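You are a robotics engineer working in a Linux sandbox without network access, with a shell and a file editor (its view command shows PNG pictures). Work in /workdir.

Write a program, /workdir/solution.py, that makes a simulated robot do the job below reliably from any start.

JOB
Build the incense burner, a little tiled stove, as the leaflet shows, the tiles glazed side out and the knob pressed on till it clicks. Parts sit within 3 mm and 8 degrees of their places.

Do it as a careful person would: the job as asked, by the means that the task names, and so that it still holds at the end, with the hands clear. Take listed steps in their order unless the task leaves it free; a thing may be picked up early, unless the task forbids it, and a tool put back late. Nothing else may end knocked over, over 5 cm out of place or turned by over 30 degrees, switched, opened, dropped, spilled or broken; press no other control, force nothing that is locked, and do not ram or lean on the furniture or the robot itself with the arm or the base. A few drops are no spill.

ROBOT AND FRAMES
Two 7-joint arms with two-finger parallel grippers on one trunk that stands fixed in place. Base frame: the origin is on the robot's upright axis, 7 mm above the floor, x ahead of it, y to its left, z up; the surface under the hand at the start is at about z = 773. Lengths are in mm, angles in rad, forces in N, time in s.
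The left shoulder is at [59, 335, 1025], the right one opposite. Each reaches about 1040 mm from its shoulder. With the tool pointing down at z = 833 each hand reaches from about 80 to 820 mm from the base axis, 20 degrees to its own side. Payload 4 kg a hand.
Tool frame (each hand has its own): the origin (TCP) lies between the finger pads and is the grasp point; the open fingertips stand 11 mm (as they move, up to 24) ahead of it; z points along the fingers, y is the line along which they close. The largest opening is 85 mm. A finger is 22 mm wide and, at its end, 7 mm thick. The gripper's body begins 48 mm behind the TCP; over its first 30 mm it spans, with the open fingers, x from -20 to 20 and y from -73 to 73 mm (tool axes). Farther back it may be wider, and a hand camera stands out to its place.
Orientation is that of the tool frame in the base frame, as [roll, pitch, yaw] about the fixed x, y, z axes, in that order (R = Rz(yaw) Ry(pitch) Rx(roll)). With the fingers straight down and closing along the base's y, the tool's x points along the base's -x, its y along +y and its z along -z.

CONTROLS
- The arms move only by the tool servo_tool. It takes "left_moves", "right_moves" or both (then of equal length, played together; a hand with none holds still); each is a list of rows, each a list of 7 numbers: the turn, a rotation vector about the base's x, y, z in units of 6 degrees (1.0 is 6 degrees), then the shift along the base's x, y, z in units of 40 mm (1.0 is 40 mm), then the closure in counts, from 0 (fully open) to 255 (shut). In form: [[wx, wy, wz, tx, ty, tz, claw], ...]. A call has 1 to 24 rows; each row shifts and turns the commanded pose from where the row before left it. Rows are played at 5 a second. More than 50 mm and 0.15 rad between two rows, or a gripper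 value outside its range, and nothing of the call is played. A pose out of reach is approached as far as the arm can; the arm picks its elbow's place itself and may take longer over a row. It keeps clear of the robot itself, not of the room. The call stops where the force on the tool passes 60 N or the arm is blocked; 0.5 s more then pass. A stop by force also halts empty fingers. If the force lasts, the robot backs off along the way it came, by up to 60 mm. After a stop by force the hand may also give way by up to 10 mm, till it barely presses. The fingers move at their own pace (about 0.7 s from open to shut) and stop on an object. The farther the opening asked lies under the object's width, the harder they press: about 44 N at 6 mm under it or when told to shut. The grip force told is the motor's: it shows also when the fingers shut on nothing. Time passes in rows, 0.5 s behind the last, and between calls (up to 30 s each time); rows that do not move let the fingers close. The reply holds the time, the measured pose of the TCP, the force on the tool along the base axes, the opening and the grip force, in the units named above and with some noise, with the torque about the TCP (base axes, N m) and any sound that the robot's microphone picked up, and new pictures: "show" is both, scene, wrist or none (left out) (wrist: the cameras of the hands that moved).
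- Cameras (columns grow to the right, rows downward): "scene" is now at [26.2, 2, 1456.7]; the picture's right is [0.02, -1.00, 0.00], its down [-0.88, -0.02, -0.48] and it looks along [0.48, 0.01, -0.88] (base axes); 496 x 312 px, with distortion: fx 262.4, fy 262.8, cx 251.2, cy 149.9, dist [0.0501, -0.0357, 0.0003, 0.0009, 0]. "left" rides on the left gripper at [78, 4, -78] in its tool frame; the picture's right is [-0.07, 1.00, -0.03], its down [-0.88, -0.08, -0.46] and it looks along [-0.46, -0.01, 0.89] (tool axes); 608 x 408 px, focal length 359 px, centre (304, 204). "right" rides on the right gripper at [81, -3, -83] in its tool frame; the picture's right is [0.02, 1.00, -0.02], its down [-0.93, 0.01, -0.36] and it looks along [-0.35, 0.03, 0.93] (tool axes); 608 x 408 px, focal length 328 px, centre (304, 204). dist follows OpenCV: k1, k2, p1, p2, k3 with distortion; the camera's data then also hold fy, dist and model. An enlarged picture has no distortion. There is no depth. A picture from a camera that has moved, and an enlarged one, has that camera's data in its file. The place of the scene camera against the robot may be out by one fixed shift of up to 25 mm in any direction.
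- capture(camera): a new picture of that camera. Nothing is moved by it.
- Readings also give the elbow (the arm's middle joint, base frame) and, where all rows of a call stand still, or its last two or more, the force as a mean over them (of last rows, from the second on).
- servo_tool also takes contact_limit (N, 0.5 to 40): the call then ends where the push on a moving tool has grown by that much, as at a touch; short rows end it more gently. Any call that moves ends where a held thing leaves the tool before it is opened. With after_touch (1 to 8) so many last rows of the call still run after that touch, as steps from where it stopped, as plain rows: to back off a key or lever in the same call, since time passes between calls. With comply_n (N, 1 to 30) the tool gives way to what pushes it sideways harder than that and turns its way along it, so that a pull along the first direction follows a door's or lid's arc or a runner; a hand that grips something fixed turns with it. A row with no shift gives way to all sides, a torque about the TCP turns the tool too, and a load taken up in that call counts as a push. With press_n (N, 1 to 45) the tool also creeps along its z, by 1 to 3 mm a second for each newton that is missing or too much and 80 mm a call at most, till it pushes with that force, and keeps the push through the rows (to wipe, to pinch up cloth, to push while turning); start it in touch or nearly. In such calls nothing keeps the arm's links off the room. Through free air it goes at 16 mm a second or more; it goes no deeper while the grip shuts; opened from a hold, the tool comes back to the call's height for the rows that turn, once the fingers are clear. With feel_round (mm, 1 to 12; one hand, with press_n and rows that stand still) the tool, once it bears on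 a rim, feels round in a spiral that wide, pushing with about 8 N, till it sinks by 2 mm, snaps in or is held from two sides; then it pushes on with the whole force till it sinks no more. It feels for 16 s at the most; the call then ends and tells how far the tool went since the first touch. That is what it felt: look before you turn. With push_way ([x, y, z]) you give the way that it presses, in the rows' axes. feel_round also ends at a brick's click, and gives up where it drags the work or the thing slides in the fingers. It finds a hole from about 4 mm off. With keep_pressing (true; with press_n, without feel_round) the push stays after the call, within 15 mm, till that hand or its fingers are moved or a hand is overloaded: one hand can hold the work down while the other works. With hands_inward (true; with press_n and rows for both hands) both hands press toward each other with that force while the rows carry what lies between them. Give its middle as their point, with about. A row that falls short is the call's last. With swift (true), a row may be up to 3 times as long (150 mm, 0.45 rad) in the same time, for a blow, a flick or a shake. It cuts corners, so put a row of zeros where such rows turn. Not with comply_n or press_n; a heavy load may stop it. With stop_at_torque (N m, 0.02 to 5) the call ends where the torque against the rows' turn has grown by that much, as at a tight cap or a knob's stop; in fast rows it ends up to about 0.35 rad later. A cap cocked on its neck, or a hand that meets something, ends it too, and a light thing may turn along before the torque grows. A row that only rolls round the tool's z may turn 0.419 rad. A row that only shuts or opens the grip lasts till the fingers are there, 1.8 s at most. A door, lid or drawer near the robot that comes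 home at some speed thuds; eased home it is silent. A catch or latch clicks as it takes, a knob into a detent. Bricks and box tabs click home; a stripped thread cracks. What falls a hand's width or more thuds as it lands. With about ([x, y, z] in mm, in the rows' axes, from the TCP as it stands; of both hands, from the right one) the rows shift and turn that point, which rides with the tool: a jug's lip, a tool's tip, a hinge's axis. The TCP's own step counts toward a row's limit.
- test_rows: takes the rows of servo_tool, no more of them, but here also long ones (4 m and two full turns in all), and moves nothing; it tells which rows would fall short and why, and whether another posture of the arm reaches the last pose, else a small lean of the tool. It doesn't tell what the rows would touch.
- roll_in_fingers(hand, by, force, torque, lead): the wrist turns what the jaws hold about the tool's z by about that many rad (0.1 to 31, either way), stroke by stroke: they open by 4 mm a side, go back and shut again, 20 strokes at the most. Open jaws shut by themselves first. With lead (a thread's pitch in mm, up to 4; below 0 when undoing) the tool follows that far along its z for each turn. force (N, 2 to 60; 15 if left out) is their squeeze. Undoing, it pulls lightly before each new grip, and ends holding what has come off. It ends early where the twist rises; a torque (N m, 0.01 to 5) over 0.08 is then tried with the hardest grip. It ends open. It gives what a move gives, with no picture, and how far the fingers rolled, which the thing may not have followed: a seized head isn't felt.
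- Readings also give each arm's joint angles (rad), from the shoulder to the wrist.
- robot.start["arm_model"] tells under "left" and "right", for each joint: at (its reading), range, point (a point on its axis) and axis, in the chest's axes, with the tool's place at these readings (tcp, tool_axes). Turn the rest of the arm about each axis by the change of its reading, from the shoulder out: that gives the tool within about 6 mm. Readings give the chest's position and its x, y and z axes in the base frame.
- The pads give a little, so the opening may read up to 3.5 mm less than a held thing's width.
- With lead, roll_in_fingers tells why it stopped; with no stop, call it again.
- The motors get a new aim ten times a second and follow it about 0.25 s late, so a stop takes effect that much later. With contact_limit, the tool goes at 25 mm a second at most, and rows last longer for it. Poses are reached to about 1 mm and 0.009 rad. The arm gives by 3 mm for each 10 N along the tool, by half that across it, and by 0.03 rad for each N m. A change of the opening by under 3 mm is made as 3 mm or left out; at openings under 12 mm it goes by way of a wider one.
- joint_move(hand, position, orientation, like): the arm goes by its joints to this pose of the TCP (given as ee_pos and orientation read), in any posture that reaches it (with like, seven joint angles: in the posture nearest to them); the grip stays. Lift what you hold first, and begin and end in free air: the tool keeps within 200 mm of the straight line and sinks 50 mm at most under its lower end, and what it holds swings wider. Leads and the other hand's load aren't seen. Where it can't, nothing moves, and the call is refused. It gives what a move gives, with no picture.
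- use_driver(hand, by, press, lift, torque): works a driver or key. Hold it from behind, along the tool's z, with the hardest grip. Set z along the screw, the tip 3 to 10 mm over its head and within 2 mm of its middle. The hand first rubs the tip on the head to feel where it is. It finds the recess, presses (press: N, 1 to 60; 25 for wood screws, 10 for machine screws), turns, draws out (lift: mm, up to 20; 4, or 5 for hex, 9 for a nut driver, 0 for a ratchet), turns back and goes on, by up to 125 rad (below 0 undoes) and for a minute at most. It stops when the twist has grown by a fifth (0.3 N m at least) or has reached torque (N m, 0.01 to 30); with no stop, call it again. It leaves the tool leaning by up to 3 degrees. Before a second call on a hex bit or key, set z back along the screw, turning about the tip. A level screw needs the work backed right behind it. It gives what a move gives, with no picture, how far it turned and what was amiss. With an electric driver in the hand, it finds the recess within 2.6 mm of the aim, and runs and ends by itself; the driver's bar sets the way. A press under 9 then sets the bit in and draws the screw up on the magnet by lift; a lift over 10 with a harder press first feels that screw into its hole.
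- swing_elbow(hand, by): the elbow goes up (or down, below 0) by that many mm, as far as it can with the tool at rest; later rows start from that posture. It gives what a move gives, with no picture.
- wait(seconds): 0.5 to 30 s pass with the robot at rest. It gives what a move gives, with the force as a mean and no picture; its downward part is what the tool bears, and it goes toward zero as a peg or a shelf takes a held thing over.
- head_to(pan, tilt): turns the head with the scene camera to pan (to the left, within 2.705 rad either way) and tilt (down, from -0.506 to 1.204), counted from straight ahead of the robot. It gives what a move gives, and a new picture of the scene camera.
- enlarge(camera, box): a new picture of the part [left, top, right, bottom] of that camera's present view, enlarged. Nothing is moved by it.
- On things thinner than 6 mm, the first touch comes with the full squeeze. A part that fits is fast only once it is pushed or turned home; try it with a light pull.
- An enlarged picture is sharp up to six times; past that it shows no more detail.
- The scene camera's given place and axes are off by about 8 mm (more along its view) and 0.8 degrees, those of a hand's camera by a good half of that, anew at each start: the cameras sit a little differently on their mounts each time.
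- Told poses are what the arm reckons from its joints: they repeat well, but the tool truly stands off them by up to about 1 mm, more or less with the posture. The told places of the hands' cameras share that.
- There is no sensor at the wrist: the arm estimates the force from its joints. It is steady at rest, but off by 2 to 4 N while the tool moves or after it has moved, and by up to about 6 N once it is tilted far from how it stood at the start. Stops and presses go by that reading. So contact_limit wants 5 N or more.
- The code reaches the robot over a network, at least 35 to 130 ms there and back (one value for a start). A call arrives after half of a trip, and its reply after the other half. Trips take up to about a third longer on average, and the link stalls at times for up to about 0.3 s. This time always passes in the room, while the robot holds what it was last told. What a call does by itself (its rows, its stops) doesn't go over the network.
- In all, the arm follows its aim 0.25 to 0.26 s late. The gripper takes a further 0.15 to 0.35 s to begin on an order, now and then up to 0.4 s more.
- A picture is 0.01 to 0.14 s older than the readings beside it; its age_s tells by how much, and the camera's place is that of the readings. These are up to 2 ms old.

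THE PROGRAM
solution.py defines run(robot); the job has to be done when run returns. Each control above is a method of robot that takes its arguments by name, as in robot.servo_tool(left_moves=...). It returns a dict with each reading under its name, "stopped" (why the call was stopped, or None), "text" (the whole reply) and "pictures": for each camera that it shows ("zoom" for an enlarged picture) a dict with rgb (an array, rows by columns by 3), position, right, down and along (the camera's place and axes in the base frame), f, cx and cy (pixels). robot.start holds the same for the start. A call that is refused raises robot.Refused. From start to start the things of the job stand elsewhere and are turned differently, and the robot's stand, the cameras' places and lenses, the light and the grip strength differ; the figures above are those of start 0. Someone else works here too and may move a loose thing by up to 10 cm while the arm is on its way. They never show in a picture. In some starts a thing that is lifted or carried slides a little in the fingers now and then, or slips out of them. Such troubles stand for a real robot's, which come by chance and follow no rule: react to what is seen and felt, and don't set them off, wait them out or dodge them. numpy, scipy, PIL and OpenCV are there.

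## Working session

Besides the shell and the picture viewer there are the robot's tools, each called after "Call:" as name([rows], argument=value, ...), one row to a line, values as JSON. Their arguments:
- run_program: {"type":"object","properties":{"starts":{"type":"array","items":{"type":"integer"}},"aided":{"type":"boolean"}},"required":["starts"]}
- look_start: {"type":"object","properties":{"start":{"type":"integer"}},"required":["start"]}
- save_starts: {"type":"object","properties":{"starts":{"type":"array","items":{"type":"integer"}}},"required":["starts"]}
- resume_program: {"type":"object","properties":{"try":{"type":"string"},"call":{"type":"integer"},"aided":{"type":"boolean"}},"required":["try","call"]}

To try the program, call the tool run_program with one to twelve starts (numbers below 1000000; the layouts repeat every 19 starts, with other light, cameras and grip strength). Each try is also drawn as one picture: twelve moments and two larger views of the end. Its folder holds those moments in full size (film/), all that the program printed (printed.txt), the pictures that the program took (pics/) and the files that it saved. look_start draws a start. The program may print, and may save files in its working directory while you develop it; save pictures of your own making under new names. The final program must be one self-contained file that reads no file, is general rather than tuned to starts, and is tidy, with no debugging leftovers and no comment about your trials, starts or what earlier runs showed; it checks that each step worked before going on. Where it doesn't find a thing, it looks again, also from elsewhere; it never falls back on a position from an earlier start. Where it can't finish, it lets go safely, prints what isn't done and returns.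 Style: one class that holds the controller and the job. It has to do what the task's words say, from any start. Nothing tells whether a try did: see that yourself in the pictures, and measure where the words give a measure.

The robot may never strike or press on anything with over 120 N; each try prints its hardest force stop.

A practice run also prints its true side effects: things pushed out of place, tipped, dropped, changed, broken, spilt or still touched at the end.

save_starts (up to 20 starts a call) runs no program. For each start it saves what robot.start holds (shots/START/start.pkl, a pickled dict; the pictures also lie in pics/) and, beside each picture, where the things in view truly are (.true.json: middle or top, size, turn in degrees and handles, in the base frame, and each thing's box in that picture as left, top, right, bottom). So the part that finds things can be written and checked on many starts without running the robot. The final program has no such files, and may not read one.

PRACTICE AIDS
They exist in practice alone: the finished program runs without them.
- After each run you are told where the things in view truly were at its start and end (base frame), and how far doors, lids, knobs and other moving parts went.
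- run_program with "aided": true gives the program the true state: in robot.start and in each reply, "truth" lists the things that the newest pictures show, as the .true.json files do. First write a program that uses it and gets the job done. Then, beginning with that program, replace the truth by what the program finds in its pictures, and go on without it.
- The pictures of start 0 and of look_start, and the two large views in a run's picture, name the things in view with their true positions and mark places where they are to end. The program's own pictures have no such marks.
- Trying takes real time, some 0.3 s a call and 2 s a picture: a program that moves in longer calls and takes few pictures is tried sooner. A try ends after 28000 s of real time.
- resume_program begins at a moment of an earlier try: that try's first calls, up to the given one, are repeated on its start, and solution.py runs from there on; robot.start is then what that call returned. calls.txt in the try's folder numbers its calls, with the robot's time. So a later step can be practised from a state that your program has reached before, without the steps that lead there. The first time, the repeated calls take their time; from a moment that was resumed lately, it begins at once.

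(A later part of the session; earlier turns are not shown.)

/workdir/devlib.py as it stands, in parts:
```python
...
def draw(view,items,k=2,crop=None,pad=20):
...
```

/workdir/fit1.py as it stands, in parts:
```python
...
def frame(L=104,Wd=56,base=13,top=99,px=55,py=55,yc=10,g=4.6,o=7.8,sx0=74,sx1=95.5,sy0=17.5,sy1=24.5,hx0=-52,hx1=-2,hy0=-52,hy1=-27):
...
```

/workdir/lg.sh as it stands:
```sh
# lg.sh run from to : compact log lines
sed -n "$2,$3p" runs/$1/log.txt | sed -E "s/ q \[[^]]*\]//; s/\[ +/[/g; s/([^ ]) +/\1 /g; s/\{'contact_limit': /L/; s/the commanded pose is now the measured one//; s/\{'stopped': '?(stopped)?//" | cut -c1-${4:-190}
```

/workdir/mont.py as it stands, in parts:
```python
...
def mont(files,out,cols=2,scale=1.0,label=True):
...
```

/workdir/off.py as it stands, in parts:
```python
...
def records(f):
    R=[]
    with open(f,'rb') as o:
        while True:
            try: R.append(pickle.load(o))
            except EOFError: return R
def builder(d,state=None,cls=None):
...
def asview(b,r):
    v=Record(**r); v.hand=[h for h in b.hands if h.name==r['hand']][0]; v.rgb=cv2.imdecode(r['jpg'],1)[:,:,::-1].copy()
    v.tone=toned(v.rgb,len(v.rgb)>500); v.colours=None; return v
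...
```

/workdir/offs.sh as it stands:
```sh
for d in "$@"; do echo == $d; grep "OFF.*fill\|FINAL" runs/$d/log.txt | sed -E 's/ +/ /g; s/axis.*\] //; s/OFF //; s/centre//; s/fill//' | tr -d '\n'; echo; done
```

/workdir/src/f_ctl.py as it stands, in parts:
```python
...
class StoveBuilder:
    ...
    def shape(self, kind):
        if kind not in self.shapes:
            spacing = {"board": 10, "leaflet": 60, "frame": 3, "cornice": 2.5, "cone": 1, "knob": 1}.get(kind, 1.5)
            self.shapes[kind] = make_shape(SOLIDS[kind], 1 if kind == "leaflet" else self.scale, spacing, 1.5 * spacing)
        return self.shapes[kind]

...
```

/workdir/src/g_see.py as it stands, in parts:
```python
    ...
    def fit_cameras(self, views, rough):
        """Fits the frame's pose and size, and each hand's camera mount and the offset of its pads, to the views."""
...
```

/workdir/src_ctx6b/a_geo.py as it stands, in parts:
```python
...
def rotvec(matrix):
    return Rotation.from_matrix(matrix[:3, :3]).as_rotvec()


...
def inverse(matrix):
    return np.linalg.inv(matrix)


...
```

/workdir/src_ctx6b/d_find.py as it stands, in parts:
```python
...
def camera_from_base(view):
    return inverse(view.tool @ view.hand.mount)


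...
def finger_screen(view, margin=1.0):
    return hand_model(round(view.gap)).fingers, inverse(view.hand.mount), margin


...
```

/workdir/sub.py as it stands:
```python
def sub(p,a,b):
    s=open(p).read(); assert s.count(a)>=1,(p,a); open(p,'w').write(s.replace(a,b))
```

Call:
run_program(starts=[102,114,115,116,117,118,122])

```text
start 102: the program ran to its end; ended at 990 s after 711 calls; force stops 0; side effects: none; picture: runs/028_start102/film.png
truly, at the start (base frame, mm): model stove frame middle [532.0, 140.0, 833.0], turned -101.0 degrees; model bench middle [412.0, 257.0, 801.0], turned -61.0 degrees; model bench middle [394.0, -258.0, 801.0], turned 172.0 degrees; fire door tile middle [472.0, -121.0, 805.0], turned 92.0 degrees; stove tile middle [391.0, 372.0, 805.0], turned 92.0 degrees; stove tile middle [411.0, 430.0, 805.0], turned 102.0 degrees; stove tile middle [402.0, 5.0, 805.0], turned 92.0 degrees; stove tile middle [387.0, -59.0, 805.0], turned 88.0 degrees; stove tile middle [406.0, -123.0, 805.0], turned 92.0 degrees; stove tile middle [477.0, 294.0, 805.0], turned 80.0 degrees; stove tile middle [431.0, 377.0, 805.0], turned 102.0 degrees; stove tile middle [455.0, 438.0, 805.0], turned 92.0 degrees; stove tile middle [468.0, 7.0, 805.0], turned 91.0 degrees; stove tile middle [448.0, -62.0, 805.0], turned 94.0 degrees; stove tile middle [393.0, 308.0, 805.0], turned -90.0 degrees; stove cornice middle [593.0, 429.0, 797.0], turned 175.0 degrees
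truly, at the end (base frame, mm): model stove frame middle [535.0, 139.0, 833.0], turned -100.0 degrees; model bench middle [529.0, 56.0, 811.0], turned -100.0 degrees; fire door tile middle [522.0, 168.0, 820.0], turned -100.0 degrees; stove tile middle [565.0, 106.0, 860.0], turned 79.0 degrees; stove tile middle [554.0, 189.0, 860.0], turned 169.0 degrees; stove tile middle [534.0, 85.0, 820.0], turned -11.0 degrees; stove tile middle [535.0, 85.0, 860.0], turned -11.0 degrees; stove tile middle [513.0, 116.0, 820.0], turned -100.0 degrees; stove tile middle [513.0, 116.0, 860.0], turned -101.0 degrees; stove tile middle [575.0, 158.0, 860.0], turned 80.0 degrees; stove tile middle [574.0, 159.0, 820.0], turned 80.0 degrees; stove tile middle [553.0, 189.0, 820.0], turned 170.0 degrees; stove tile middle [523.0, 168.0, 860.0], turned -100.0 degrees; stove tile middle [565.0, 106.0, 820.0], turned 80.0 degrees; stove cornice middle [545.0, 137.0, 886.0], turned 80.0 degrees; incense cone middle [544.0, 136.0, 912.0], turned -48.0 degrees
the bench does not go into its place
The incense burner is built.

start 114: the program ran to its end; ended at 878 s after 617 calls; force stops 0; side effects: none; picture: runs/028_start114/film.png
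truly, at the start (base frame, mm): model stove frame middle [490.0, 16.0, 831.0], turned 161.0 degrees; model bench middle [519.0, 258.0, 798.0], turned -3.0 degrees; model bench middle [590.0, -389.0, 798.0], turned 32.0 degrees; fire door tile middle [395.0, -204.0, 802.0], turned 87.0 degrees; stove tile middle [399.0, 254.0, 802.0], turned 82.0 degrees; stove tile middle [403.0, 315.0, 802.0], turned 71.0 degrees; stove tile middle [399.0, -137.0, 802.0], turned 87.0 degrees; stove tile middle [417.0, 175.0, 802.0], turned 87.0 degrees; stove tile middle [391.0, -270.0, 802.0], turned 87.0 degrees; stove tile middle [485.0, 171.0, 802.0], turned 87.0 degrees; stove tile middle [462.0, 245.0, 802.0], turned 89.0 degrees; stove tile middle [493.0, 304.0, 802.0], turned 87.0 degrees; stove tile middle [448.0, -136.0, 802.0], turned 78.0 degrees; stove tile middle [464.0, -208.0, 802.0], turned 87.0 degrees; stove tile middle [460.0, -274.0, 802.0], turned 87.0 degrees; stove cornice middle [603.0, 349.0, 794.0], turned 130.0 degrees
truly, at the end (base frame, mm): model stove frame middle [490.0, 17.0, 831.0], turned 161.0 degrees; model bench middle [407.0, 36.0, 809.0], turned -19.0 degrees; model bench middle [568.0, -20.0, 809.0], turned 160.0 degrees; stove tile middle [504.0, -26.0, 818.0], turned -19.0 degrees; stove tile middle [435.0, 27.0, 859.0], turned -109.0 degrees; stove tile middle [522.0, 25.0, 859.0], turned 161.0 degrees; stove tile middle [453.0, -8.0, 818.0], turned -19.0 degrees; stove tile middle [453.0, -8.0, 859.0], turned -20.0 degrees; stove tile middle [539.0, -10.0, 818.0], turned 70.0 degrees; stove tile middle [436.0, 27.0, 818.0], turned -109.0 degrees; stove cornice middle [488.0, 8.0, 886.0], turned -19.0 degrees; incense dish middle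 [487.0, 8.0, 898.0], turned 159.0 degrees; stove dome middle [487.0, 8.0, 918.0], turned 100.0 degrees; dome knob middle [487.0, 8.0, 950.0], turned -130.0 degrees; candle lighter trigger button middle [465.0, -574.0, 800.0], slid to -0.0 (shut 0.0, open 3.0); candle lighter middle [478.0, -575.0, 784.0], turned -96.0 degrees
truly, parts that move: candle lighter trigger button slides from 0 (shut) to 3 (open) mm: -0 at the start, -0 to -0 on the way, -0 at the end
The incense burner is built.

start 115: the program ran to its end; ended at 921 s after 601 calls; force stops 0; side effects: none; picture: runs/028_start115/film.png
truly, at the start (base frame, mm): model stove frame middle [532.0, 72.0, 843.0], turned -29.0 degrees; model bench middle [398.0, 447.0, 810.0], turned -61.0 degrees; model bench middle [495.0, -332.0, 810.0], turned 97.0 degrees; fire door tile middle [471.0, -168.0, 814.0], turned -85.0 degrees; stove tile middle [433.0, 281.0, 814.0], turned 95.0 degrees; stove tile middle [427.0, 348.0, 814.0], turned 95.0 degrees; stove tile middle [465.0, -101.0, 814.0], turned 95.0 degrees; stove tile middle [439.0, 214.0, 814.0], turned -85.0 degrees; stove tile middle [476.0, -235.0, 814.0], turned 95.0 degrees; stove tile middle [508.0, 220.0, 814.0], turned 95.0 degrees; stove tile middle [502.0, 287.0, 814.0], turned 95.0 degrees; stove tile middle [496.0, 354.0, 814.0], turned 95.0 degrees; stove tile middle [550.0, -88.0, 814.0], turned 93.0 degrees; stove tile middle [539.0, -162.0, 814.0], turned -84.0 degrees; stove tile middle [545.0, -229.0, 814.0], turned 95.0 degrees; stove cornice middle [596.0, 412.0, 806.0], turned 159.0 degrees
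truly, at the end (base frame, mm): model stove frame middle [532.0, 72.0, 843.0], turned -29.0 degrees; model bench middle [612.0, 37.0, 821.0], turned -29.0 degrees; model bench middle [462.0, 122.0, 821.0], turned 150.0 degrees; fire door tile middle [498.0, 69.0, 830.0], turned -29.0 degrees; stove tile middle [575.0, 90.0, 830.0], turned 151.0 degrees; stove tile middle [585.0, 52.0, 872.0], turned 61.0 degrees; stove tile middle [499.0, 68.0, 872.0], turned -29.0 degrees; stove tile middle [547.0, 42.0, 872.0], turned -29.0 degrees; stove tile middle [526.0, 117.0, 830.0], turned 151.0 degrees; stove tile middle [575.0, 90.0, 872.0], turned 151.0 degrees; stove tile middle [488.0, 107.0, 872.0], turned -119.0 degrees; stove tile middle [585.0, 52.0, 830.0], turned 61.0 degrees; stove tile middle [525.0, 117.0, 872.0], turned 150.0 degrees; stove tile middle [489.0, 107.0, 830.0], turned -120.0 degrees; stove tile middle [547.0, 42.0, 830.0], turned -29.0 degrees; stove cornice middle [536.0, 80.0, 899.0], turned -29.0 degrees
the dish slipped from the right hand
The incense burner is built.

start 116: the program ran to its end; ended at 942 s after 635 calls; force stops 0; side effects: none; picture: runs/028_start116/film.png
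truly, at the start (base frame, mm): model stove frame middle [473.0, 27.0, 829.0], turned -102.0 degrees; model bench middle [495.0, -289.0, 796.0], turned -111.0 degrees; fire door tile middle [383.0, 172.0, 800.0], turned 95.0 degrees; stove tile middle [341.0, -149.0, 800.0], turned 95.0 degrees; stove tile middle [347.0, -216.0, 800.0], turned 95.0 degrees; stove tile middle [371.0, -272.0, 800.0], turned 96.0 degrees; stove tile middle [355.0, 247.0, 800.0], turned -76.0 degrees; stove tile middle [372.0, 306.0, 800.0], turned 95.0 degrees; stove tile middle [381.0, -139.0, 800.0], turned 114.0 degrees; stove tile middle [416.0, -210.0, 800.0], turned 95.0 degrees; stove tile middle [422.0, -277.0, 800.0], turned 95.0 degrees; stove cornice middle [521.0, 285.0, 791.0], turned 25.0 degrees; incense dish middle [304.0, -144.0, 788.0], turned -69.0 degrees; incense cone middle [317.0, 17.0, 791.0], turned -16.0 degrees; stove dome middle [583.0, -353.0, 808.0], turned -56.0 degrees; dome knob middle [614.0, -275.0, 778.0], turned 52.0 degrees
truly, at the end (base frame, mm): model stove frame middle [473.0, 28.0, 829.0], turned -102.0 degrees; model bench middle [464.0, -58.0, 807.0], turned 78.0 degrees; fire door tile middle [460.0, 59.0, 816.0], turned -102.0 degrees; stove tile middle [503.0, -7.0, 816.0], turned 78.0 degrees; stove tile middle [449.0, 5.0, 816.0], turned -102.0 degrees; stove tile middle [470.0, -28.0, 816.0], turned -12.0 degrees; stove tile middle [449.0, 5.0, 857.0], turned -102.0 degrees; stove cornice middle [482.0, 25.0, 884.0], turned 78.0 degrees; dome knob middle [482.0, 26.0, 950.0], turned -70.0 degrees; candle lighter trigger button middle [435.0, -546.0, 795.0], slid to -0.0 (shut 0.0, open 3.0); candle lighter middle [447.0, -543.0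, 781.0], turned -76.0 degrees; raclette cheese slice middle [444.0, -714.0, 786.0], turned 105.0 degrees; honey jar middle [632.0, 577.0, 816.0], turned 77.0 degrees; raclette cheese slice middle [450.0, -784.0, 786.0], turned 100.0 degrees; snack board middle [450.0, -784.0, 776.0], turned 99.0 degrees; morris board middle [395.0, 797.0, 777.0], turned 95.0 degrees
truly, parts that move: candle lighter trigger button slides from 0 (shut) to 3 (open) mm: -0 at the start, -0 to -0 on the way, -0 at the end
The incense burner is built.

start 117: the program ran to its end; ended at 908 s after 605 calls; force stops 0; side effects: none; picture: runs/028_start117/film.png
truly, at the start (base frame, mm): model stove frame middle [400.0, 83.0, 839.0], turned 175.0 degrees; model bench middle [310.0, -301.0, 807.0], turned -85.0 degrees; stove tile middle [342.0, 234.0, 811.0], turned 94.0 degrees; stove tile middle [337.0, 300.0, 811.0], turned 94.0 degrees; stove tile middle [333.0, 366.0, 811.0], turned 94.0 degrees; stove tile middle [365.0, -77.0, 811.0], turned 94.0 degrees; stove tile middle [370.0, -144.0, 811.0], turned 94.0 degrees; stove tile middle [397.0, -199.0, 811.0], turned 89.0 degrees; stove cornice middle [438.0, 427.0, 802.0], turned -76.0 degrees; incense dish middle [444.0, -184.0, 799.0], turned 172.0 degrees; incense cone middle [344.0, -192.0, 802.0], turned -108.0 degrees; stove dome middle [524.0, -278.0, 819.0], turned -51.0 degrees; dome knob middle [483.0, -335.0, 798.0], turned -45.0 degrees; stove leaflet middle [602.0, 66.0, 913.0], turned -86.0 degrees; stove work board middle [378.0, 80.0, 791.0], turned -86.0 degrees; rechargeable battery middle [601.0, -238.0, 788.0], turned 83.0 degrees
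truly, at the end (base frame, mm): model stove frame middle [400.0, 83.0, 839.0], turned 174.0 degrees; stove tile middle [374.0, 104.0, 826.0], turned 174.0 degrees; stove tile middle [424.0, 44.0, 867.0], turned -6.0 degrees; stove tile middle [345.0, 80.0, 867.0], turned -96.0 degrees; stove tile middle [428.0, 98.0, 867.0], turned 174.0 degrees; stove tile middle [374.0, 103.0, 867.0], turned 174.0 degrees; stove cornice middle [400.0, 73.0, 894.0], turned 174.0 degrees; incense dish middle [400.0, 74.0, 906.0], turned 136.0 degrees; candle lighter trigger button middle [474.0, -467.0, 806.0], slid to -0.0 (shut 0.0, open 3.0); candle lighter middle [483.0, -474.0, 792.0], turned -128.0 degrees; raclette cheese slice middle [366.0, -695.0, 797.0], turned 158.0 degrees; raclette cheese slice middle [425.0, -732.0, 797.0], turned 153.0 degrees; snack board middle [425.0, -732.0, 787.0], turned 152.0 degrees; raclette pan middle [568.0, -613.0, 792.0], turned -71.0 degrees; honey jar middle [595.0, 661.0, 828.0], turned 69.0 degrees; raclette cheese slice middle [485.0, -769.0, 797.0], turned 148.0 degrees
truly, parts that move: candle lighter trigger button slides from 0 (shut) to 3 (open) mm: -0 at the start, -0 to -0 on the way, -0 at the end
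The incense burner is built.

start 118: the program ran to its end; ended at 1009 s after 672 calls; force stops 0; side effects: none; picture: runs/028_start118/film.png
truly, at the start (base frame, mm): model stove frame middle [507.0, 146.0, 840.0], turned -87.0 degrees; model bench middle [340.0, 574.0, 809.0], turned -64.0 degrees; model bench middle [480.0, -196.0, 809.0], turned 1.0 degrees; fire door tile middle [433.0, 311.0, 812.0], turned 94.0 degrees; stove tile middle [387.0, 364.0, 812.0], turned 110.0 degrees; stove tile middle [387.0, 298.0, 812.0], turned 103.0 degrees; stove tile middle [358.0, 436.0, 812.0], turned -86.0 degrees; stove tile middle [372.0, -79.0, 812.0], turned 78.0 degrees; stove tile middle [395.0, -112.0, 812.0], turned 95.0 degrees; stove tile middle [387.0, 3.0, 812.0], turned -86.0 degrees; stove tile middle [429.0, 376.0, 812.0], turned 94.0 degrees; stove tile middle [425.0, 440.0, 812.0], turned 95.0 degrees; stove tile middle [454.0, 7.0, 812.0], turned 94.0 degrees; stove tile middle [458.0, -58.0, 812.0], turned 94.0 degrees; stove tile middle [462.0, -122.0, 812.0], turned 94.0 degrees; stove cornice middle [527.0, 437.0, 804.0], turned 160.0 degrees
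truly, at the end (base frame, mm): model stove frame middle [507.0, 146.0, 840.0], turned -87.0 degrees; model bench middle [511.0, 229.0, 819.0], turned -88.0 degrees; model bench middle [519.0, 63.0, 819.0], turned 93.0 degrees; fire door tile middle [487.0, 171.0, 828.0], turned -87.0 degrees; stove tile middle [489.0, 118.0, 868.0], turned -87.0 degrees; stove tile middle [543.0, 121.0, 868.0], turned 92.0 degrees; stove tile middle [541.0, 174.0, 828.0], turned 93.0 degrees; stove tile middle [512.0, 199.0, 868.0], turned -177.0 degrees; stove tile middle [540.0, 174.0, 868.0], turned 93.0 degrees; stove tile middle [490.0, 119.0, 828.0], turned -87.0 degrees; stove tile middle [487.0, 171.0, 868.0], turned -87.0 degrees; stove tile middle [543.0, 121.0, 828.0], turned 93.0 degrees; stove tile middle [518.0, 93.0, 868.0], turned 3.0 degrees; stove tile middle [512.0, 199.0, 828.0], turned -177.0 degrees; stove tile middle [518.0, 93.0, 828.0], turned 3.0 degrees; stove cornice middle [515.0, 146.0, 894.0], turned 93.0 degrees
the views of the frame do not agree
the tile slipped from the right hand
The incense burner is built.

start 122: the program ran to its end; ended at 915 s after 607 calls; force stops 0; side effects: none; picture: runs/028_start122/film.png
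truly, at the start (base frame, mm): model stove frame middle [351.0, 112.0, 842.0], turned 4.0 degrees; model bench middle [358.0, 461.0, 811.0], turned 68.0 degrees; model bench middle [465.0, -322.0, 802.0], turned -1.0 degrees; fire door tile middle [343.0, 416.0, 814.0], turned -84.0 degrees; stove tile middle [355.0, 286.0, 814.0], turned 107.0 degrees; stove tile middle [307.0, 356.0, 814.0], turned 101.0 degrees; stove tile middle [353.0, -10.0, 814.0], turned 94.0 degrees; stove tile middle [357.0, -74.0, 814.0], turned 93.0 degrees; stove tile middle [362.0, -138.0, 814.0], turned 94.0 degrees; stove cornice middle [431.0, 344.0, 806.0], turned -171.0 degrees; incense cone middle [463.0, -83.0, 806.0], turned -98.0 degrees; stove dome middle [510.0, -181.0, 822.0], turned 154.0 degrees; rechargeable battery middle [560.0, -123.0, 793.0], turned 129.0 degrees; stove leaflet middle [590.0, 128.0, 919.0], turned -86.0 degrees; rechargeable battery middle [644.0, -206.0, 793.0], turned 124.0 degrees; stove work board middle [366.0, 142.0, 796.0], turned -86.0 degrees
truly, at the end (base frame, mm): model stove frame middle [351.0, 112.0, 842.0], turned 4.0 degrees; model bench middle [432.0, 128.0, 821.0], turned -176.0 degrees; fire door tile middle [326.0, 93.0, 830.0], turned 5.0 degrees; stove tile middle [375.0, 149.0, 869.0], turned -175.0 degrees; stove tile middle [297.0, 117.0, 830.0], turned -86.0 degrees; stove tile middle [379.0, 96.0, 830.0], turned 4.0 degrees; stove tile middle [375.0, 150.0, 830.0], turned -175.0 degrees; stove cornice middle [352.0, 120.0, 895.0], turned -176.0 degrees; incense cone middle [353.0, 121.0, 921.0], turned 29.0 degrees; raclette cheese slice middle [368.0, -567.0, 802.0], turned 105.0 degrees; raclette cheese slice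 middle [374.0, -636.0, 802.0], turned 100.0 degrees; snack board middle [374.0, -636.0, 792.0], turned 99.0 degrees; candle lighter trigger button middle [476.0, -411.0, 810.0], slid to -0.0 (shut 0.0, open 3.0); candle lighter middle [487.0, -413.0, 797.0], turned -102.0 degrees; raclette cheese slice middle [381.0, -706.0, 802.0], turned 95.0 degrees; tax form pad middle [619.0, 531.0, 791.0], turned -90.0 degrees
truly, parts that move: candle lighter trigger button slides from 0 (shut) to 3 (open) mm: -0 at the start, -0 to -0 on the way, -0 at the end
The incense burner is built.
```

```bash
cd /workdir; cp -r src src_ctx7; sh offs.sh $(cd runs; ls -d 028*) | cut -c1-260; n=$(grep -n "does not go" runs/028_start102/log.txt | head -1 | cut -d: -f1); sh lg.sh 028_start102 $((n-125)) $((n)) 200 | grep "plan\|L7\|fit bench\|fit frame\|sight_load\ [0-9]\|correct" | sed -E 's/"stopped.*//; s/gap.* t / /' | cut -c1-170
```

```text
== 028_start102
 cornice [-0.14 -0.66]  dish [1.3 0.08]  cone [-0.85 -0.85]  dome [ 0.61 -0.42] FINAL 0.970 cor[-0.2 0.5 89.7] dom[ 0.1 0.2 105. ] ben[-82.1 -0.2 9.9] ben[82.7 -0.2 9.6] kno[ 0. 0.2 154.1]
== 028_start114
 cornice [-0.17 -0.24]  dish [-0.83 -1.03]  cone [0.26 0.17]  dome [ 1.29 -0.12] FINAL 1.002 cor[-0.5 -0.2 92.8] dom[ 0.4 0.3 108.7] ben[-85.7 -0.3 9.5] ben[84.7 0.2 10.1] kno[ 0.5 0.4 159.4]
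== 028_start115
 cornice [-0.21 -0.09]  dish [-0.68 0.89]  cone [ 0.34 -0.08]  dome [0.02 0.05] FINAL 1.012 cor[ 0.1 0.3 93.4] dom[ 0.1 0.5 109.7] ben[86.3 -0. 9.6] ben[-85.5 0.5 10.1] kno[ 0.1 0.5 160.8]
== 028_start116
 cornice [ 0.33 -0.47]  dish [ 1.3 -0.1]  cone [-0.5 -0.13]  dome [0.17 0.23] FINAL 1.014 cor[ 0.6 1.5 93.4] dom[ 0.4 1.4 109.7] ben[-85.6 -0. 10.6] ben[86.5 -0.4 9.8] kno[ 0.4 1.7 160.4]
== 028_start117
 cornice [-0.3 0.4]  dish [-0.26 -0.16]  cone [0.21 0.17]  dome [-0.1 -0.61] FINAL 0.998 cor[-0.4 1.4 91.8] dom[ -0.6 1.3 107.6] ben[84.7 0.7 9. ] ben[-84.5 0.5 9.9] kno[ -0.6 1.6 158.3]
== 028_start118
 cornice [-0.5 -0.16]  dish [ 1.41 -0.7 ]  cone [0.65 0.03]  dome [0.55 0.24] FINAL 0.975 cor[ 0.4 1.1 90. ] dom[ -0.3 1.1 105.6] ben[-82.5 -0.4 11.7] ben[82.3 0.4 9. ] kno[ -0.3 1.6 154.7]
== 028_start122
 cornice [ 0.28 -0.31]  dish [ 0.52 -0.86]  cone [ 0.87 -0.02]  dome [-0.34 0.32] FINAL 0.963 cor[ 1.2 -1.4 88.5] dom[ 1. -1.6 103.3] ben[-81.7 -0.1 8. ] ben[81.3 0.3 9.4] kno[ 0.9 -1.6 151.4]
  = measure_level <fit frame q0.73 s0.92 c0.61 n533 v[-0.79 2.11 0. -0. -0. -0. ] [531.51 140.55 784.24] z[-0. 0. 1.] y-100.7> 0.1s
  = sight_load 0.31 0.1s
   . l #108 11 [555.47 222.3 820.91] err [0.33 0. 8.99] F [0.9, -2.0, -0.7]  144.8 L7} 
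  = measure <fit bench q0.80 s0.90 c0.95 n139 v[-0.42 -0.77 -0.01 0. -0. 0.01] [554.72 219.2 794.77] z[-0. 0. 1.] y79.7> 0.0s
  = measure <fit bench q0.80 s0.90 c0.95 n138 v[-2.29 -0.42 -0.01 0. -0. 0.01] [554.82 219.19 794.76] z[-0. 0. 1.] y79.7> 0.0s
  = measure <fit bench q0.80 s0.90 c0.95 n139 v[1.48 -1.13 -0. 0. -0. 0.01] [554.65 219.21 794.77] z[-0. 0. 1.] y79.7> 0.0s
  = measure <fit bench q0.81 s0.92 c0.95 n139 v[-0.03 0.04 -0. 0. -0. 0. ] [554.69 219.24 794.76] z[-0. 0. 1.] y79.7> 0.0s
 pick #113 <plan left <bench [409.86 256. 782.83] z[0.12 0.06 0.99] y119.4> to right bench cost 1.3 w58.8 gap71 [-1.51 0. 35.94] z[0.14 0. -0.99] y180.0>
  = measure <fit bench q0.62 s0.68 c0.93 n222 v[-1.24 0.77 0.01 0. -0. 0.09] [408.72 256.61 782.85] z[0.11 0.07 0.99] y124.6> 0.0s
  = measure <fit bench q0.62 s0.68 c0.93 n222 v[-2.87 -0.15 0.02 0. -0. 0.09] [408.83 256.67 782.85] z[0.11 0.07 0.99] y124.6> 0.0s
  = measure <fit bench q0.62 s0.69 c0.93 n222 v[0.33 1.66 0.01 0. -0. 0.09] [408.55 256.53 782.84] z[0.11 0.07 0.99] y124.5> 0.0s
  = measure <fit bench q0.62 s0.69 c0.93 n222 v[0.14 0.08 -0. 0. -0. 0. ] [408.7 256.6 782.84] z[0.11 0.07 0.99] y124.6> 0.0s
  = measure_level <fit frame q0.46 s0.80 c0.28 n294 v[2.12 0.03 0. -0. -0. 0. ] [531.51 140.58 784.24] z[-0. 0. 1.] y-100.6> 0.1s
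   = improve <fit bench q0.72 s0.79 c0.95 n218 v[1.11 0.41 1.2 0.03 -0.09 0.07] [526.64 61.12 822.36] z[-0.09 -0.03 1. ] y83.8> 0.2s
  = sight_load 6.90 0.3s
  = measure_level <fit frame q0.57 s0.90 c0.37 n236 v[-1.65 -0.08 0. 0. -0. -0. ] [531.86 140.51 784.24] z[-0. -0. 1.] y-100.6> 0.1s
  = sight_load 0.04 0.1s
   . l #129 11 [524.24 52.45 820.91] err [0.26 0.25 14.89] F [0.7, 1.0, 0.2]  172.8 L7} 
  correct_height #129 <left> 0.00
  = measure_level <fit frame q0.58 s0.89 c0.41 n238 v[-2.12 0.03 0. -0. -0. -0. ] [531.74 140.54 784.24] z[-0. 0. 1.] y-100.6> 0.1s
  = sight_load 0.06 0.1s
   . l #135 11 [524.08 52.44 821.12] err [0.42 -0.04 14.58] F [1.6, 1.9, 1.6]  179.6 L7} 
  correct_height #135 <left> 0.00
  = measure_level <fit frame q0.56 s0.87 c0.38 n239 v[-2. 0.13 0. -0. -0. -0. ] [531.72 140.65 784.24] z[-0. 0. 1.] y-100.6> 0.1s
  = sight_load 0.11 0.1s
   . l #142 11 [523.91 51.68 821.4 ] err [0.49 0.22 14.2 ] F [2.1, -0.3, -1.1]  186.5 L7} 
  correct_height #142 <left> 0.00
  = measure_level <fit frame q0.57 s0.91 c0.36 n237 v[1.96 0.06 0. -0. -0. 0. ] [531.69 140.72 784.24] z[-0. 0. 1.] y-100.6> 0.1s
  = sight_load 0.07 0.1s
   . l #148 11 [524.46 53.46 821.45] err [0.24 0.24 14.05] F [2.5, -0.7, 1.1]  192.4 L7} 
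  correct_height #148 <left> 0.00
  = measure_level <fit frame q0.57 s0.90 c0.36 n244 v[0.1 -1.98 0. -0. -0. 0. ] [531.79 140.74 784.24] z[-0. 0. 1.] y-100.6> 0.1s
  = sight_load 0.08 0.1s
   . l #156 11 [525.38 52.33 821.25] err [0.42 0.57 14.35] F [1.3, -0.9, 1.3]  199.9 L7} 
  correct_height #156 <left> 0.00
  = measure_level <fit frame q0.57 s0.87 c0.39 n238 v[-2.08 -0.06 0. -0. -0. -0. ] [531.69 140.66 784.24] z[-0. 0. 1.] y-100.6> 0.1s
  = sight_load 0.03 0.1s
   . l #162 11 [523.33 52.8 821.61] err [-0.03 0. 13.29] F [0.1, -1.2, 1.8]  205.9 L7} 
  correct_height #162 <left> 0.00
  = measure_level <fit frame q0.56 s0.87 c0.39 n238 v[0.1 2.17 0. -0. 0. -0. ] [531.77 140.81 784.24] z[0. 0. 1.] y-100.6> 0.1s
  = sight_load 0.04 0.1s
   . l #170 11 [523.92 50.96 820.91] err [0.28 0.04 14.49] F [0.5, 0.3, 1.3]  213.5 L7} 
  correct_height #170 <left> 0.00
  = measure_level <fit frame q0.55 s0.88 c0.36 n240 v[-1.99 0.09 0. -0. 0. 0. ] [531.78 140.91 784.24] z[0. 0. 1.] y-100.6> 0.1s
  = sight_load 0.05 0.1s
   . l #176 11 [524.91 54.49 821.39] err [-0.21 -0.09 14.41] F [0.1, 0.5, 1.9]  219.4 L7} 
  correct_height #176 <left> 0.00
  = measure_level <fit frame q0.54 s0.87 c0.35 n244 v[0.05 -2.39 0. -0. -0. 0. ] [531.85 140.55 784.24] z[-0. 0. 1.] y-100.6> 0.1s
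  = sight_load 0.01 0.1s
   . l #183 11 [524.58 52.35 821.37] err [0.22 -0.15 14.23] F [0.1, -0.3, -0.8]  226.3 L7} 
  correct_height #183 <left> 0.00grep: warning: stray \ before white space
```

```bash
cd /workdir && sh lg.sh 028_start118 1 62 200 | grep -v "^ *\. \| view" | cut -c1-200; grep -n "view" runs/028_start102/log.txt | sed -n 21,34p | tr '\n' ' '
```

```text
calibrate #0
 spot_frame #0 <right> [460. 60. 785.]
 = spot_frame [[510. 150. 785.] z[0. 0. 1.] y-90.0, <>] 2.2s
recover #35
calibrate #36
 spot_frame #36 <right> [460. 60. 785.]
 = spot_frame [[510. 150. 785.] z[0. 0. 1.] y-90.0, <>] 2.1s
survey #71
49:  view 20 survey 62:   view 21 pick 72:   view 22 put 81:   view 23 put 89:   view 24 pick 99:   view 25 put 105:   view 26 put 116:   view 27 put 125:   view 28 put 135:   view 29 put 144:   view 30 put 155:   view 31 put 164:   view 32 put 175:   view 33 put 
```

```bash
cd /workdir && cat > t70.py <<'E'
from off import *
np.set_printoptions(precision=2,suppress=True,linewidth=250)
orig=fit_edges
def fit_edges(*a,**k):
    f=orig(*a,**k)
    if len(a[0])==11: print('  start',a[3][[0,1,2,6]],a[3][7:10],a[3][16:19],'\n  shares',f.shares,f.values[[0,1,2,6]],f.values[7:10],f.values[16:19])
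    return f
def cal(run,k=0):
    d='runs/'+run; R=[r for r in records(d+'/views.pkl') if r['tag'] in('spot_frame','calibrate')][11*k:11*k+11]
    b=builder(d,R[-1]['state']); V=[asview(b,r) for r in R]; print(run,k)
    try: b.fit_cameras(V,b.frame.pose)
    except RuntimeError as e: print(e)
    return b,V
if __name__=='__main__':
    for a in sys.argv[1:]:
        a=a.split(':'); cal(a[0],int(a[1]) if a[1:] else 0)
E
python t70.py 028_start118:0 028_start118:1; python vw.py 028_start118 0 1 2 3 4 5 6 7 8 9 10; python -c "
import cv2; a=cv2.imread('tmp/a.png'); cv2.imwrite('tmp/a.png',cv2.resize(a,None,fx=.6,fy=.6,interpolation=cv2.INTER_AREA))"; grep -n "def match_frame" -A32 src/d_find.py
```

```text
028_start118 0
the views of the frame do not agree
028_start118 1
37:def match_frame(view, near, reach, yaws):
38-    """Finds the frame roughly by its bright base, dark hearth and green posts. Returns pose and likeness."""
39-    pairs = [((x, side * 49), (x, side * 66)) for x in (-88, -64, 20, 42, 64, 88) for side in (-1, 1)]
40-    pairs += [((end * 94, y), (end * 115, y)) for y in (-42, -25, 9, 45) for end in (-1, 1)]
41-    pairs += [((-x, y), (x, -40)) for x in (-40, -27, -14) for y in (-40, 48)]
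42-    pairs = np.dstack([pairs, np.full((len(pairs), 2), BASE_TOP)])
43-    posts = lattice(POST_PITCH * np.array([-1, 0, 1]), STOVE_Y + POST_PITCH * np.array([-0.5, 0.5]), POST_TOP - 4)
44-    red, green, blue = cv2.split(2 * np.log(cv2.GaussianBlur(view.tone, (0, 0), 1.5)))
45-    greenness = green - np.maximum(red, blue)
46-    greenness -= np.percentile(greenness, 75)
47-    steps = np.arange(-reach, reach + 1, 5.0)
48-    spots = (near + lattice(steps, steps)).reshape(-1, 1, 1, 3)
49-    best = None, -1.0
50-    for yaw in yaws:
51-        where = locate(view, spots + apply(turn(Z * yaw), pairs))
52-        step = np.clip(sample(blue, where) @ (1, -1) / 0.35, -1, 1) * in_picture(view, where).all(-1)
53-        tops = np.clip(sample(greenness, locate(view, spots + apply(turn(Z * yaw), posts))) / 0.15, 0, 1)
54-        likeness = 0.7 * step.mean(1) + 0.3 * tops.mean((1, 2))
55-        if likeness.max() > best[1]:
56-            best = pose(spots[likeness.argmax()].ravel(), rot(Z * yaw)), likeness.max()
57-    return best
58-
59-
60-def match_board(views, scale, near):
61-    """Finds the board roughly, near a point on its top, by where its grey ends."""
62-    inner = BOARD_HALF - 4.9
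63-    pairs = [[(side * (inner[0] + out), y, 0) for out in (-4, 4)]
64-             for y in np.linspace(-430, 430, 14) for side in (-1, 1)]
65-    pairs += [[(x, end * (inner[1] + out), 0) for out in (-4, 4)]
66-              for x in np.linspace(-110, 110, 8) for end in (-1, 1)]
67-    field = near + lattice(np.arange(-360, 361, 2), np.arange(-700, 701, 2))
68-    shown, seen = np.sum([evidence(view, open_sight(view, []), field, GREY) for view in views], axis=0)
69-    grey = (shown / (seen + 0.01)).astype(np.float32).T
```

View /workdir/tmp/a.png

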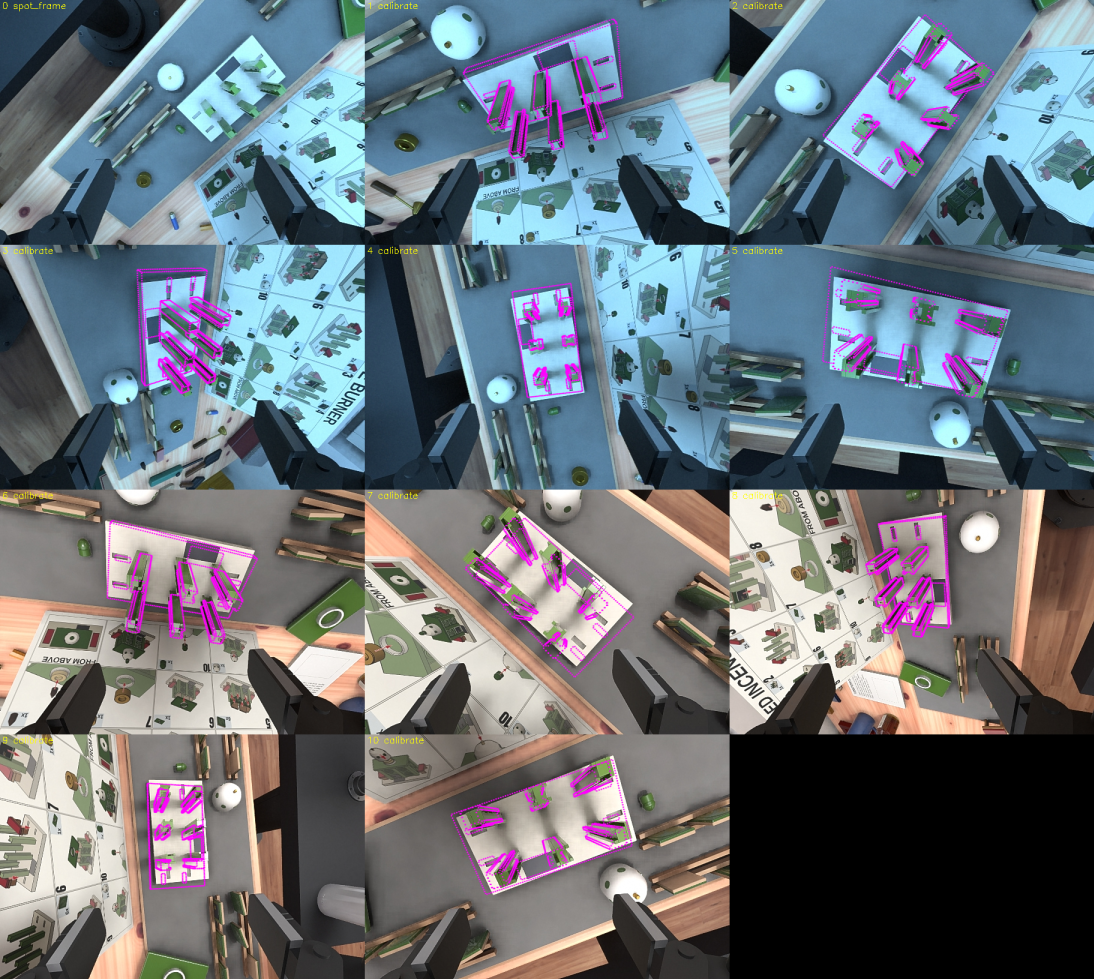

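```bash
cd /workdir && python - <<'E'
from sub import sub
sub('t70.py','def cal(','import off; off.fit_edges=fit_edges\ndef cal(')
E
python t70.py 028_start118:0 028_start118:1 028_start114 028_start115 028_start122
```

```text
028_start118 0
  start [-5.48 -6.91  8.24 -0.02] [-2.41 -1.87 -0.58] [ 0.4  -1.48 -0.86] 
  shares [0.8  0.83 0.83 0.67 0.84 0.37 0.4  0.68 0.69 0.77 0.6 ] [-2.99 -4.52  7.12 -0.02] [-3.45  2.5  -4.99] [-1.07 -1.39 -3.14]
the views of the frame do not agree
028_start118 1
  start [-4.7  -7.32  6.59 -0.02] [-2.08 -2.09 -0.75] [ 1.64 -0.38  0.16] 
  shares [0.8  0.83 0.83 0.47 0.79 0.18 0.83 0.81 0.7  0.77 0.8 ] [-3.77 -4.63  6.92 -0.02] [-4.39  2.23 -3.59] [ 0.73 -2.48 -3.11]
028_start114 0
  start [-1.81 -3.63 -6.23  0.01] [3.82 1.55 1.56] [-2.02 -0.9   0.77] 
  shares [0.76 0.87 0.75 0.73 0.72 0.8  0.69 0.74 0.83 0.59 0.81] [ 0.09 -3.96 -4.12  0.  ] [3.66 1.69 0.06] [-1.4  -3.68 -2.95]
028_start115 0
  start [-7.44  7.69  3.59 -0.01] [5.74 2.73 2.19] [-0.82  2.47 -0.17] 
  shares [0.66 0.79 0.73 0.69 0.71 0.75 0.87 0.82 0.83 0.77 0.83] [-8.27  6.68  7.79  0.01] [4.64 2.78 2.28] [ 2.06 -1.4  -1.2 ]
028_start122 0
  start [ 5.51 -3.7   7.78 -0.02] [ 6.3  -6.71  0.12] [-0.74  3.04 -2.5 ] 
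  shares [0.67 0.79 0.8  0.84 0.73 0.72 0.73 0.78 0.68 0.75 0.74] [ 5.49 -2.56  9.69 -0.04] [ 2.57 -2.32  4.49] [-3.76 -2.28  2.11]
```

```bash
cd /workdir && cat > t71.py <<'E'
from t70 import *
b,V=cal('028_start118',1)
ims=[]
for k in (1,3,5):
    v=V[k]; ims.append(draw(v,[(b.shape('frame'),camera_from_base(v)@b.frame.pose,[finger_screen(v,8)])],2,crop=520))
mont(ims,'tmp/a.png',3)
for h in b.hands: print(h.name,h.pads,rotvec(h.mount@inverse(h.told_mount))*1000)
E
python t71.py; sh lg.sh 028_start118 1 48 150 | grep "^ *\. " | sed -n '5,8p;17,20p'; sed -n 1,48p runs/028_start118/log.txt | grep -o " q \[[^]]*\]" | sed -n '5,8p;17,20p'
```

```text
028_start118 1
  start [-4.7  -7.32  6.59 -0.02] [-2.08 -2.09 -0.75] [ 1.64 -0.38  0.16] 
  shares [0.8  0.83 0.83 0.47 0.79 0.18 0.83 0.81 0.7  0.77 0.8 ] [-3.77 -4.63  6.92 -0.02] [-4.39  2.23 -3.59] [ 0.73 -2.48 -3.11]
left [ 0.39 -0.13  0.  ] [8.35 2.08 0.53]
right [ 1.42 -1.59 -0.  ] [ 0.01 12.5   5.31]
  . r #11 13 [388.42 224.06 1018.24] err [-0.82 0.94 0.16] F [-0.9, -0.6, -0.1] gap 85.2 0.1 t 19.0 
  . r #14 8 [514.69 104.55 1082.41] err [-1.39 0.95 0.99] F [1.0, -2.0, -0.6] gap 85.2 0.0 t 22.5 
  . r #17 13 [487.05 145.78 949.53] err [-0.85 0.32 -0.63] F [0.9, -0.9, -0.4] gap 85.2 0.0 t 26.9 
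  . r #20 18 [389.9 -535.5 1054.9] err [-0.3 0. -0.7] F [-0.1, -0.3, -1.0] gap 85.2 0.1 t 33.2 
  . r #44 10 [534.32 93.74 955.86] err [-0.42 -0.44 0.74] F [-0.3, -0.9, 0.6] gap 85.2 0.0 t 74.2 
  . r #47 13 [388.42 224.06 1018.24] err [-1.02 -0.26 -0.04] F [0.4, -0.1, -1.5] gap 85.2 0.0 t 79.0 
  . r #50 8 [514.69 104.55 1082.41] err [-1.69 0.15 -0.11] F [-0.2, -0.9, 1.4] gap 85.2 0.0 t 83.2 
  . r #53 13 [487.05 145.78 949.53] err [-1.45 -0.18 0.47] F [-1.7, -1.0, 0.1] gap 85.2 0.1 t 88.4 
 q [ 1.3  0.9 -0.   0.8  0.6  1.5  0.3]
 q [ 0.5  0.6 -0.3  0.9 -0.1  1.4  0.7]
 q [ 0.9  0.8  0.1  1.   0.   1.2 -0.6]
 q [-0.8  0.2 -0.3  1.6  0.1  1.3  2.3]
 q [ 0.2  0.9 -0.8  1.   0.2  1.3  1.6]
 q [ 1.2  0.9 -0.2  0.8  0.7  1.6  0.2]
 q [ 0.4  0.7 -0.5  0.9  0.   1.4  0.7]
 q [ 0.9  0.8 -0.   1.   0.1  1.2 -0.7]
```

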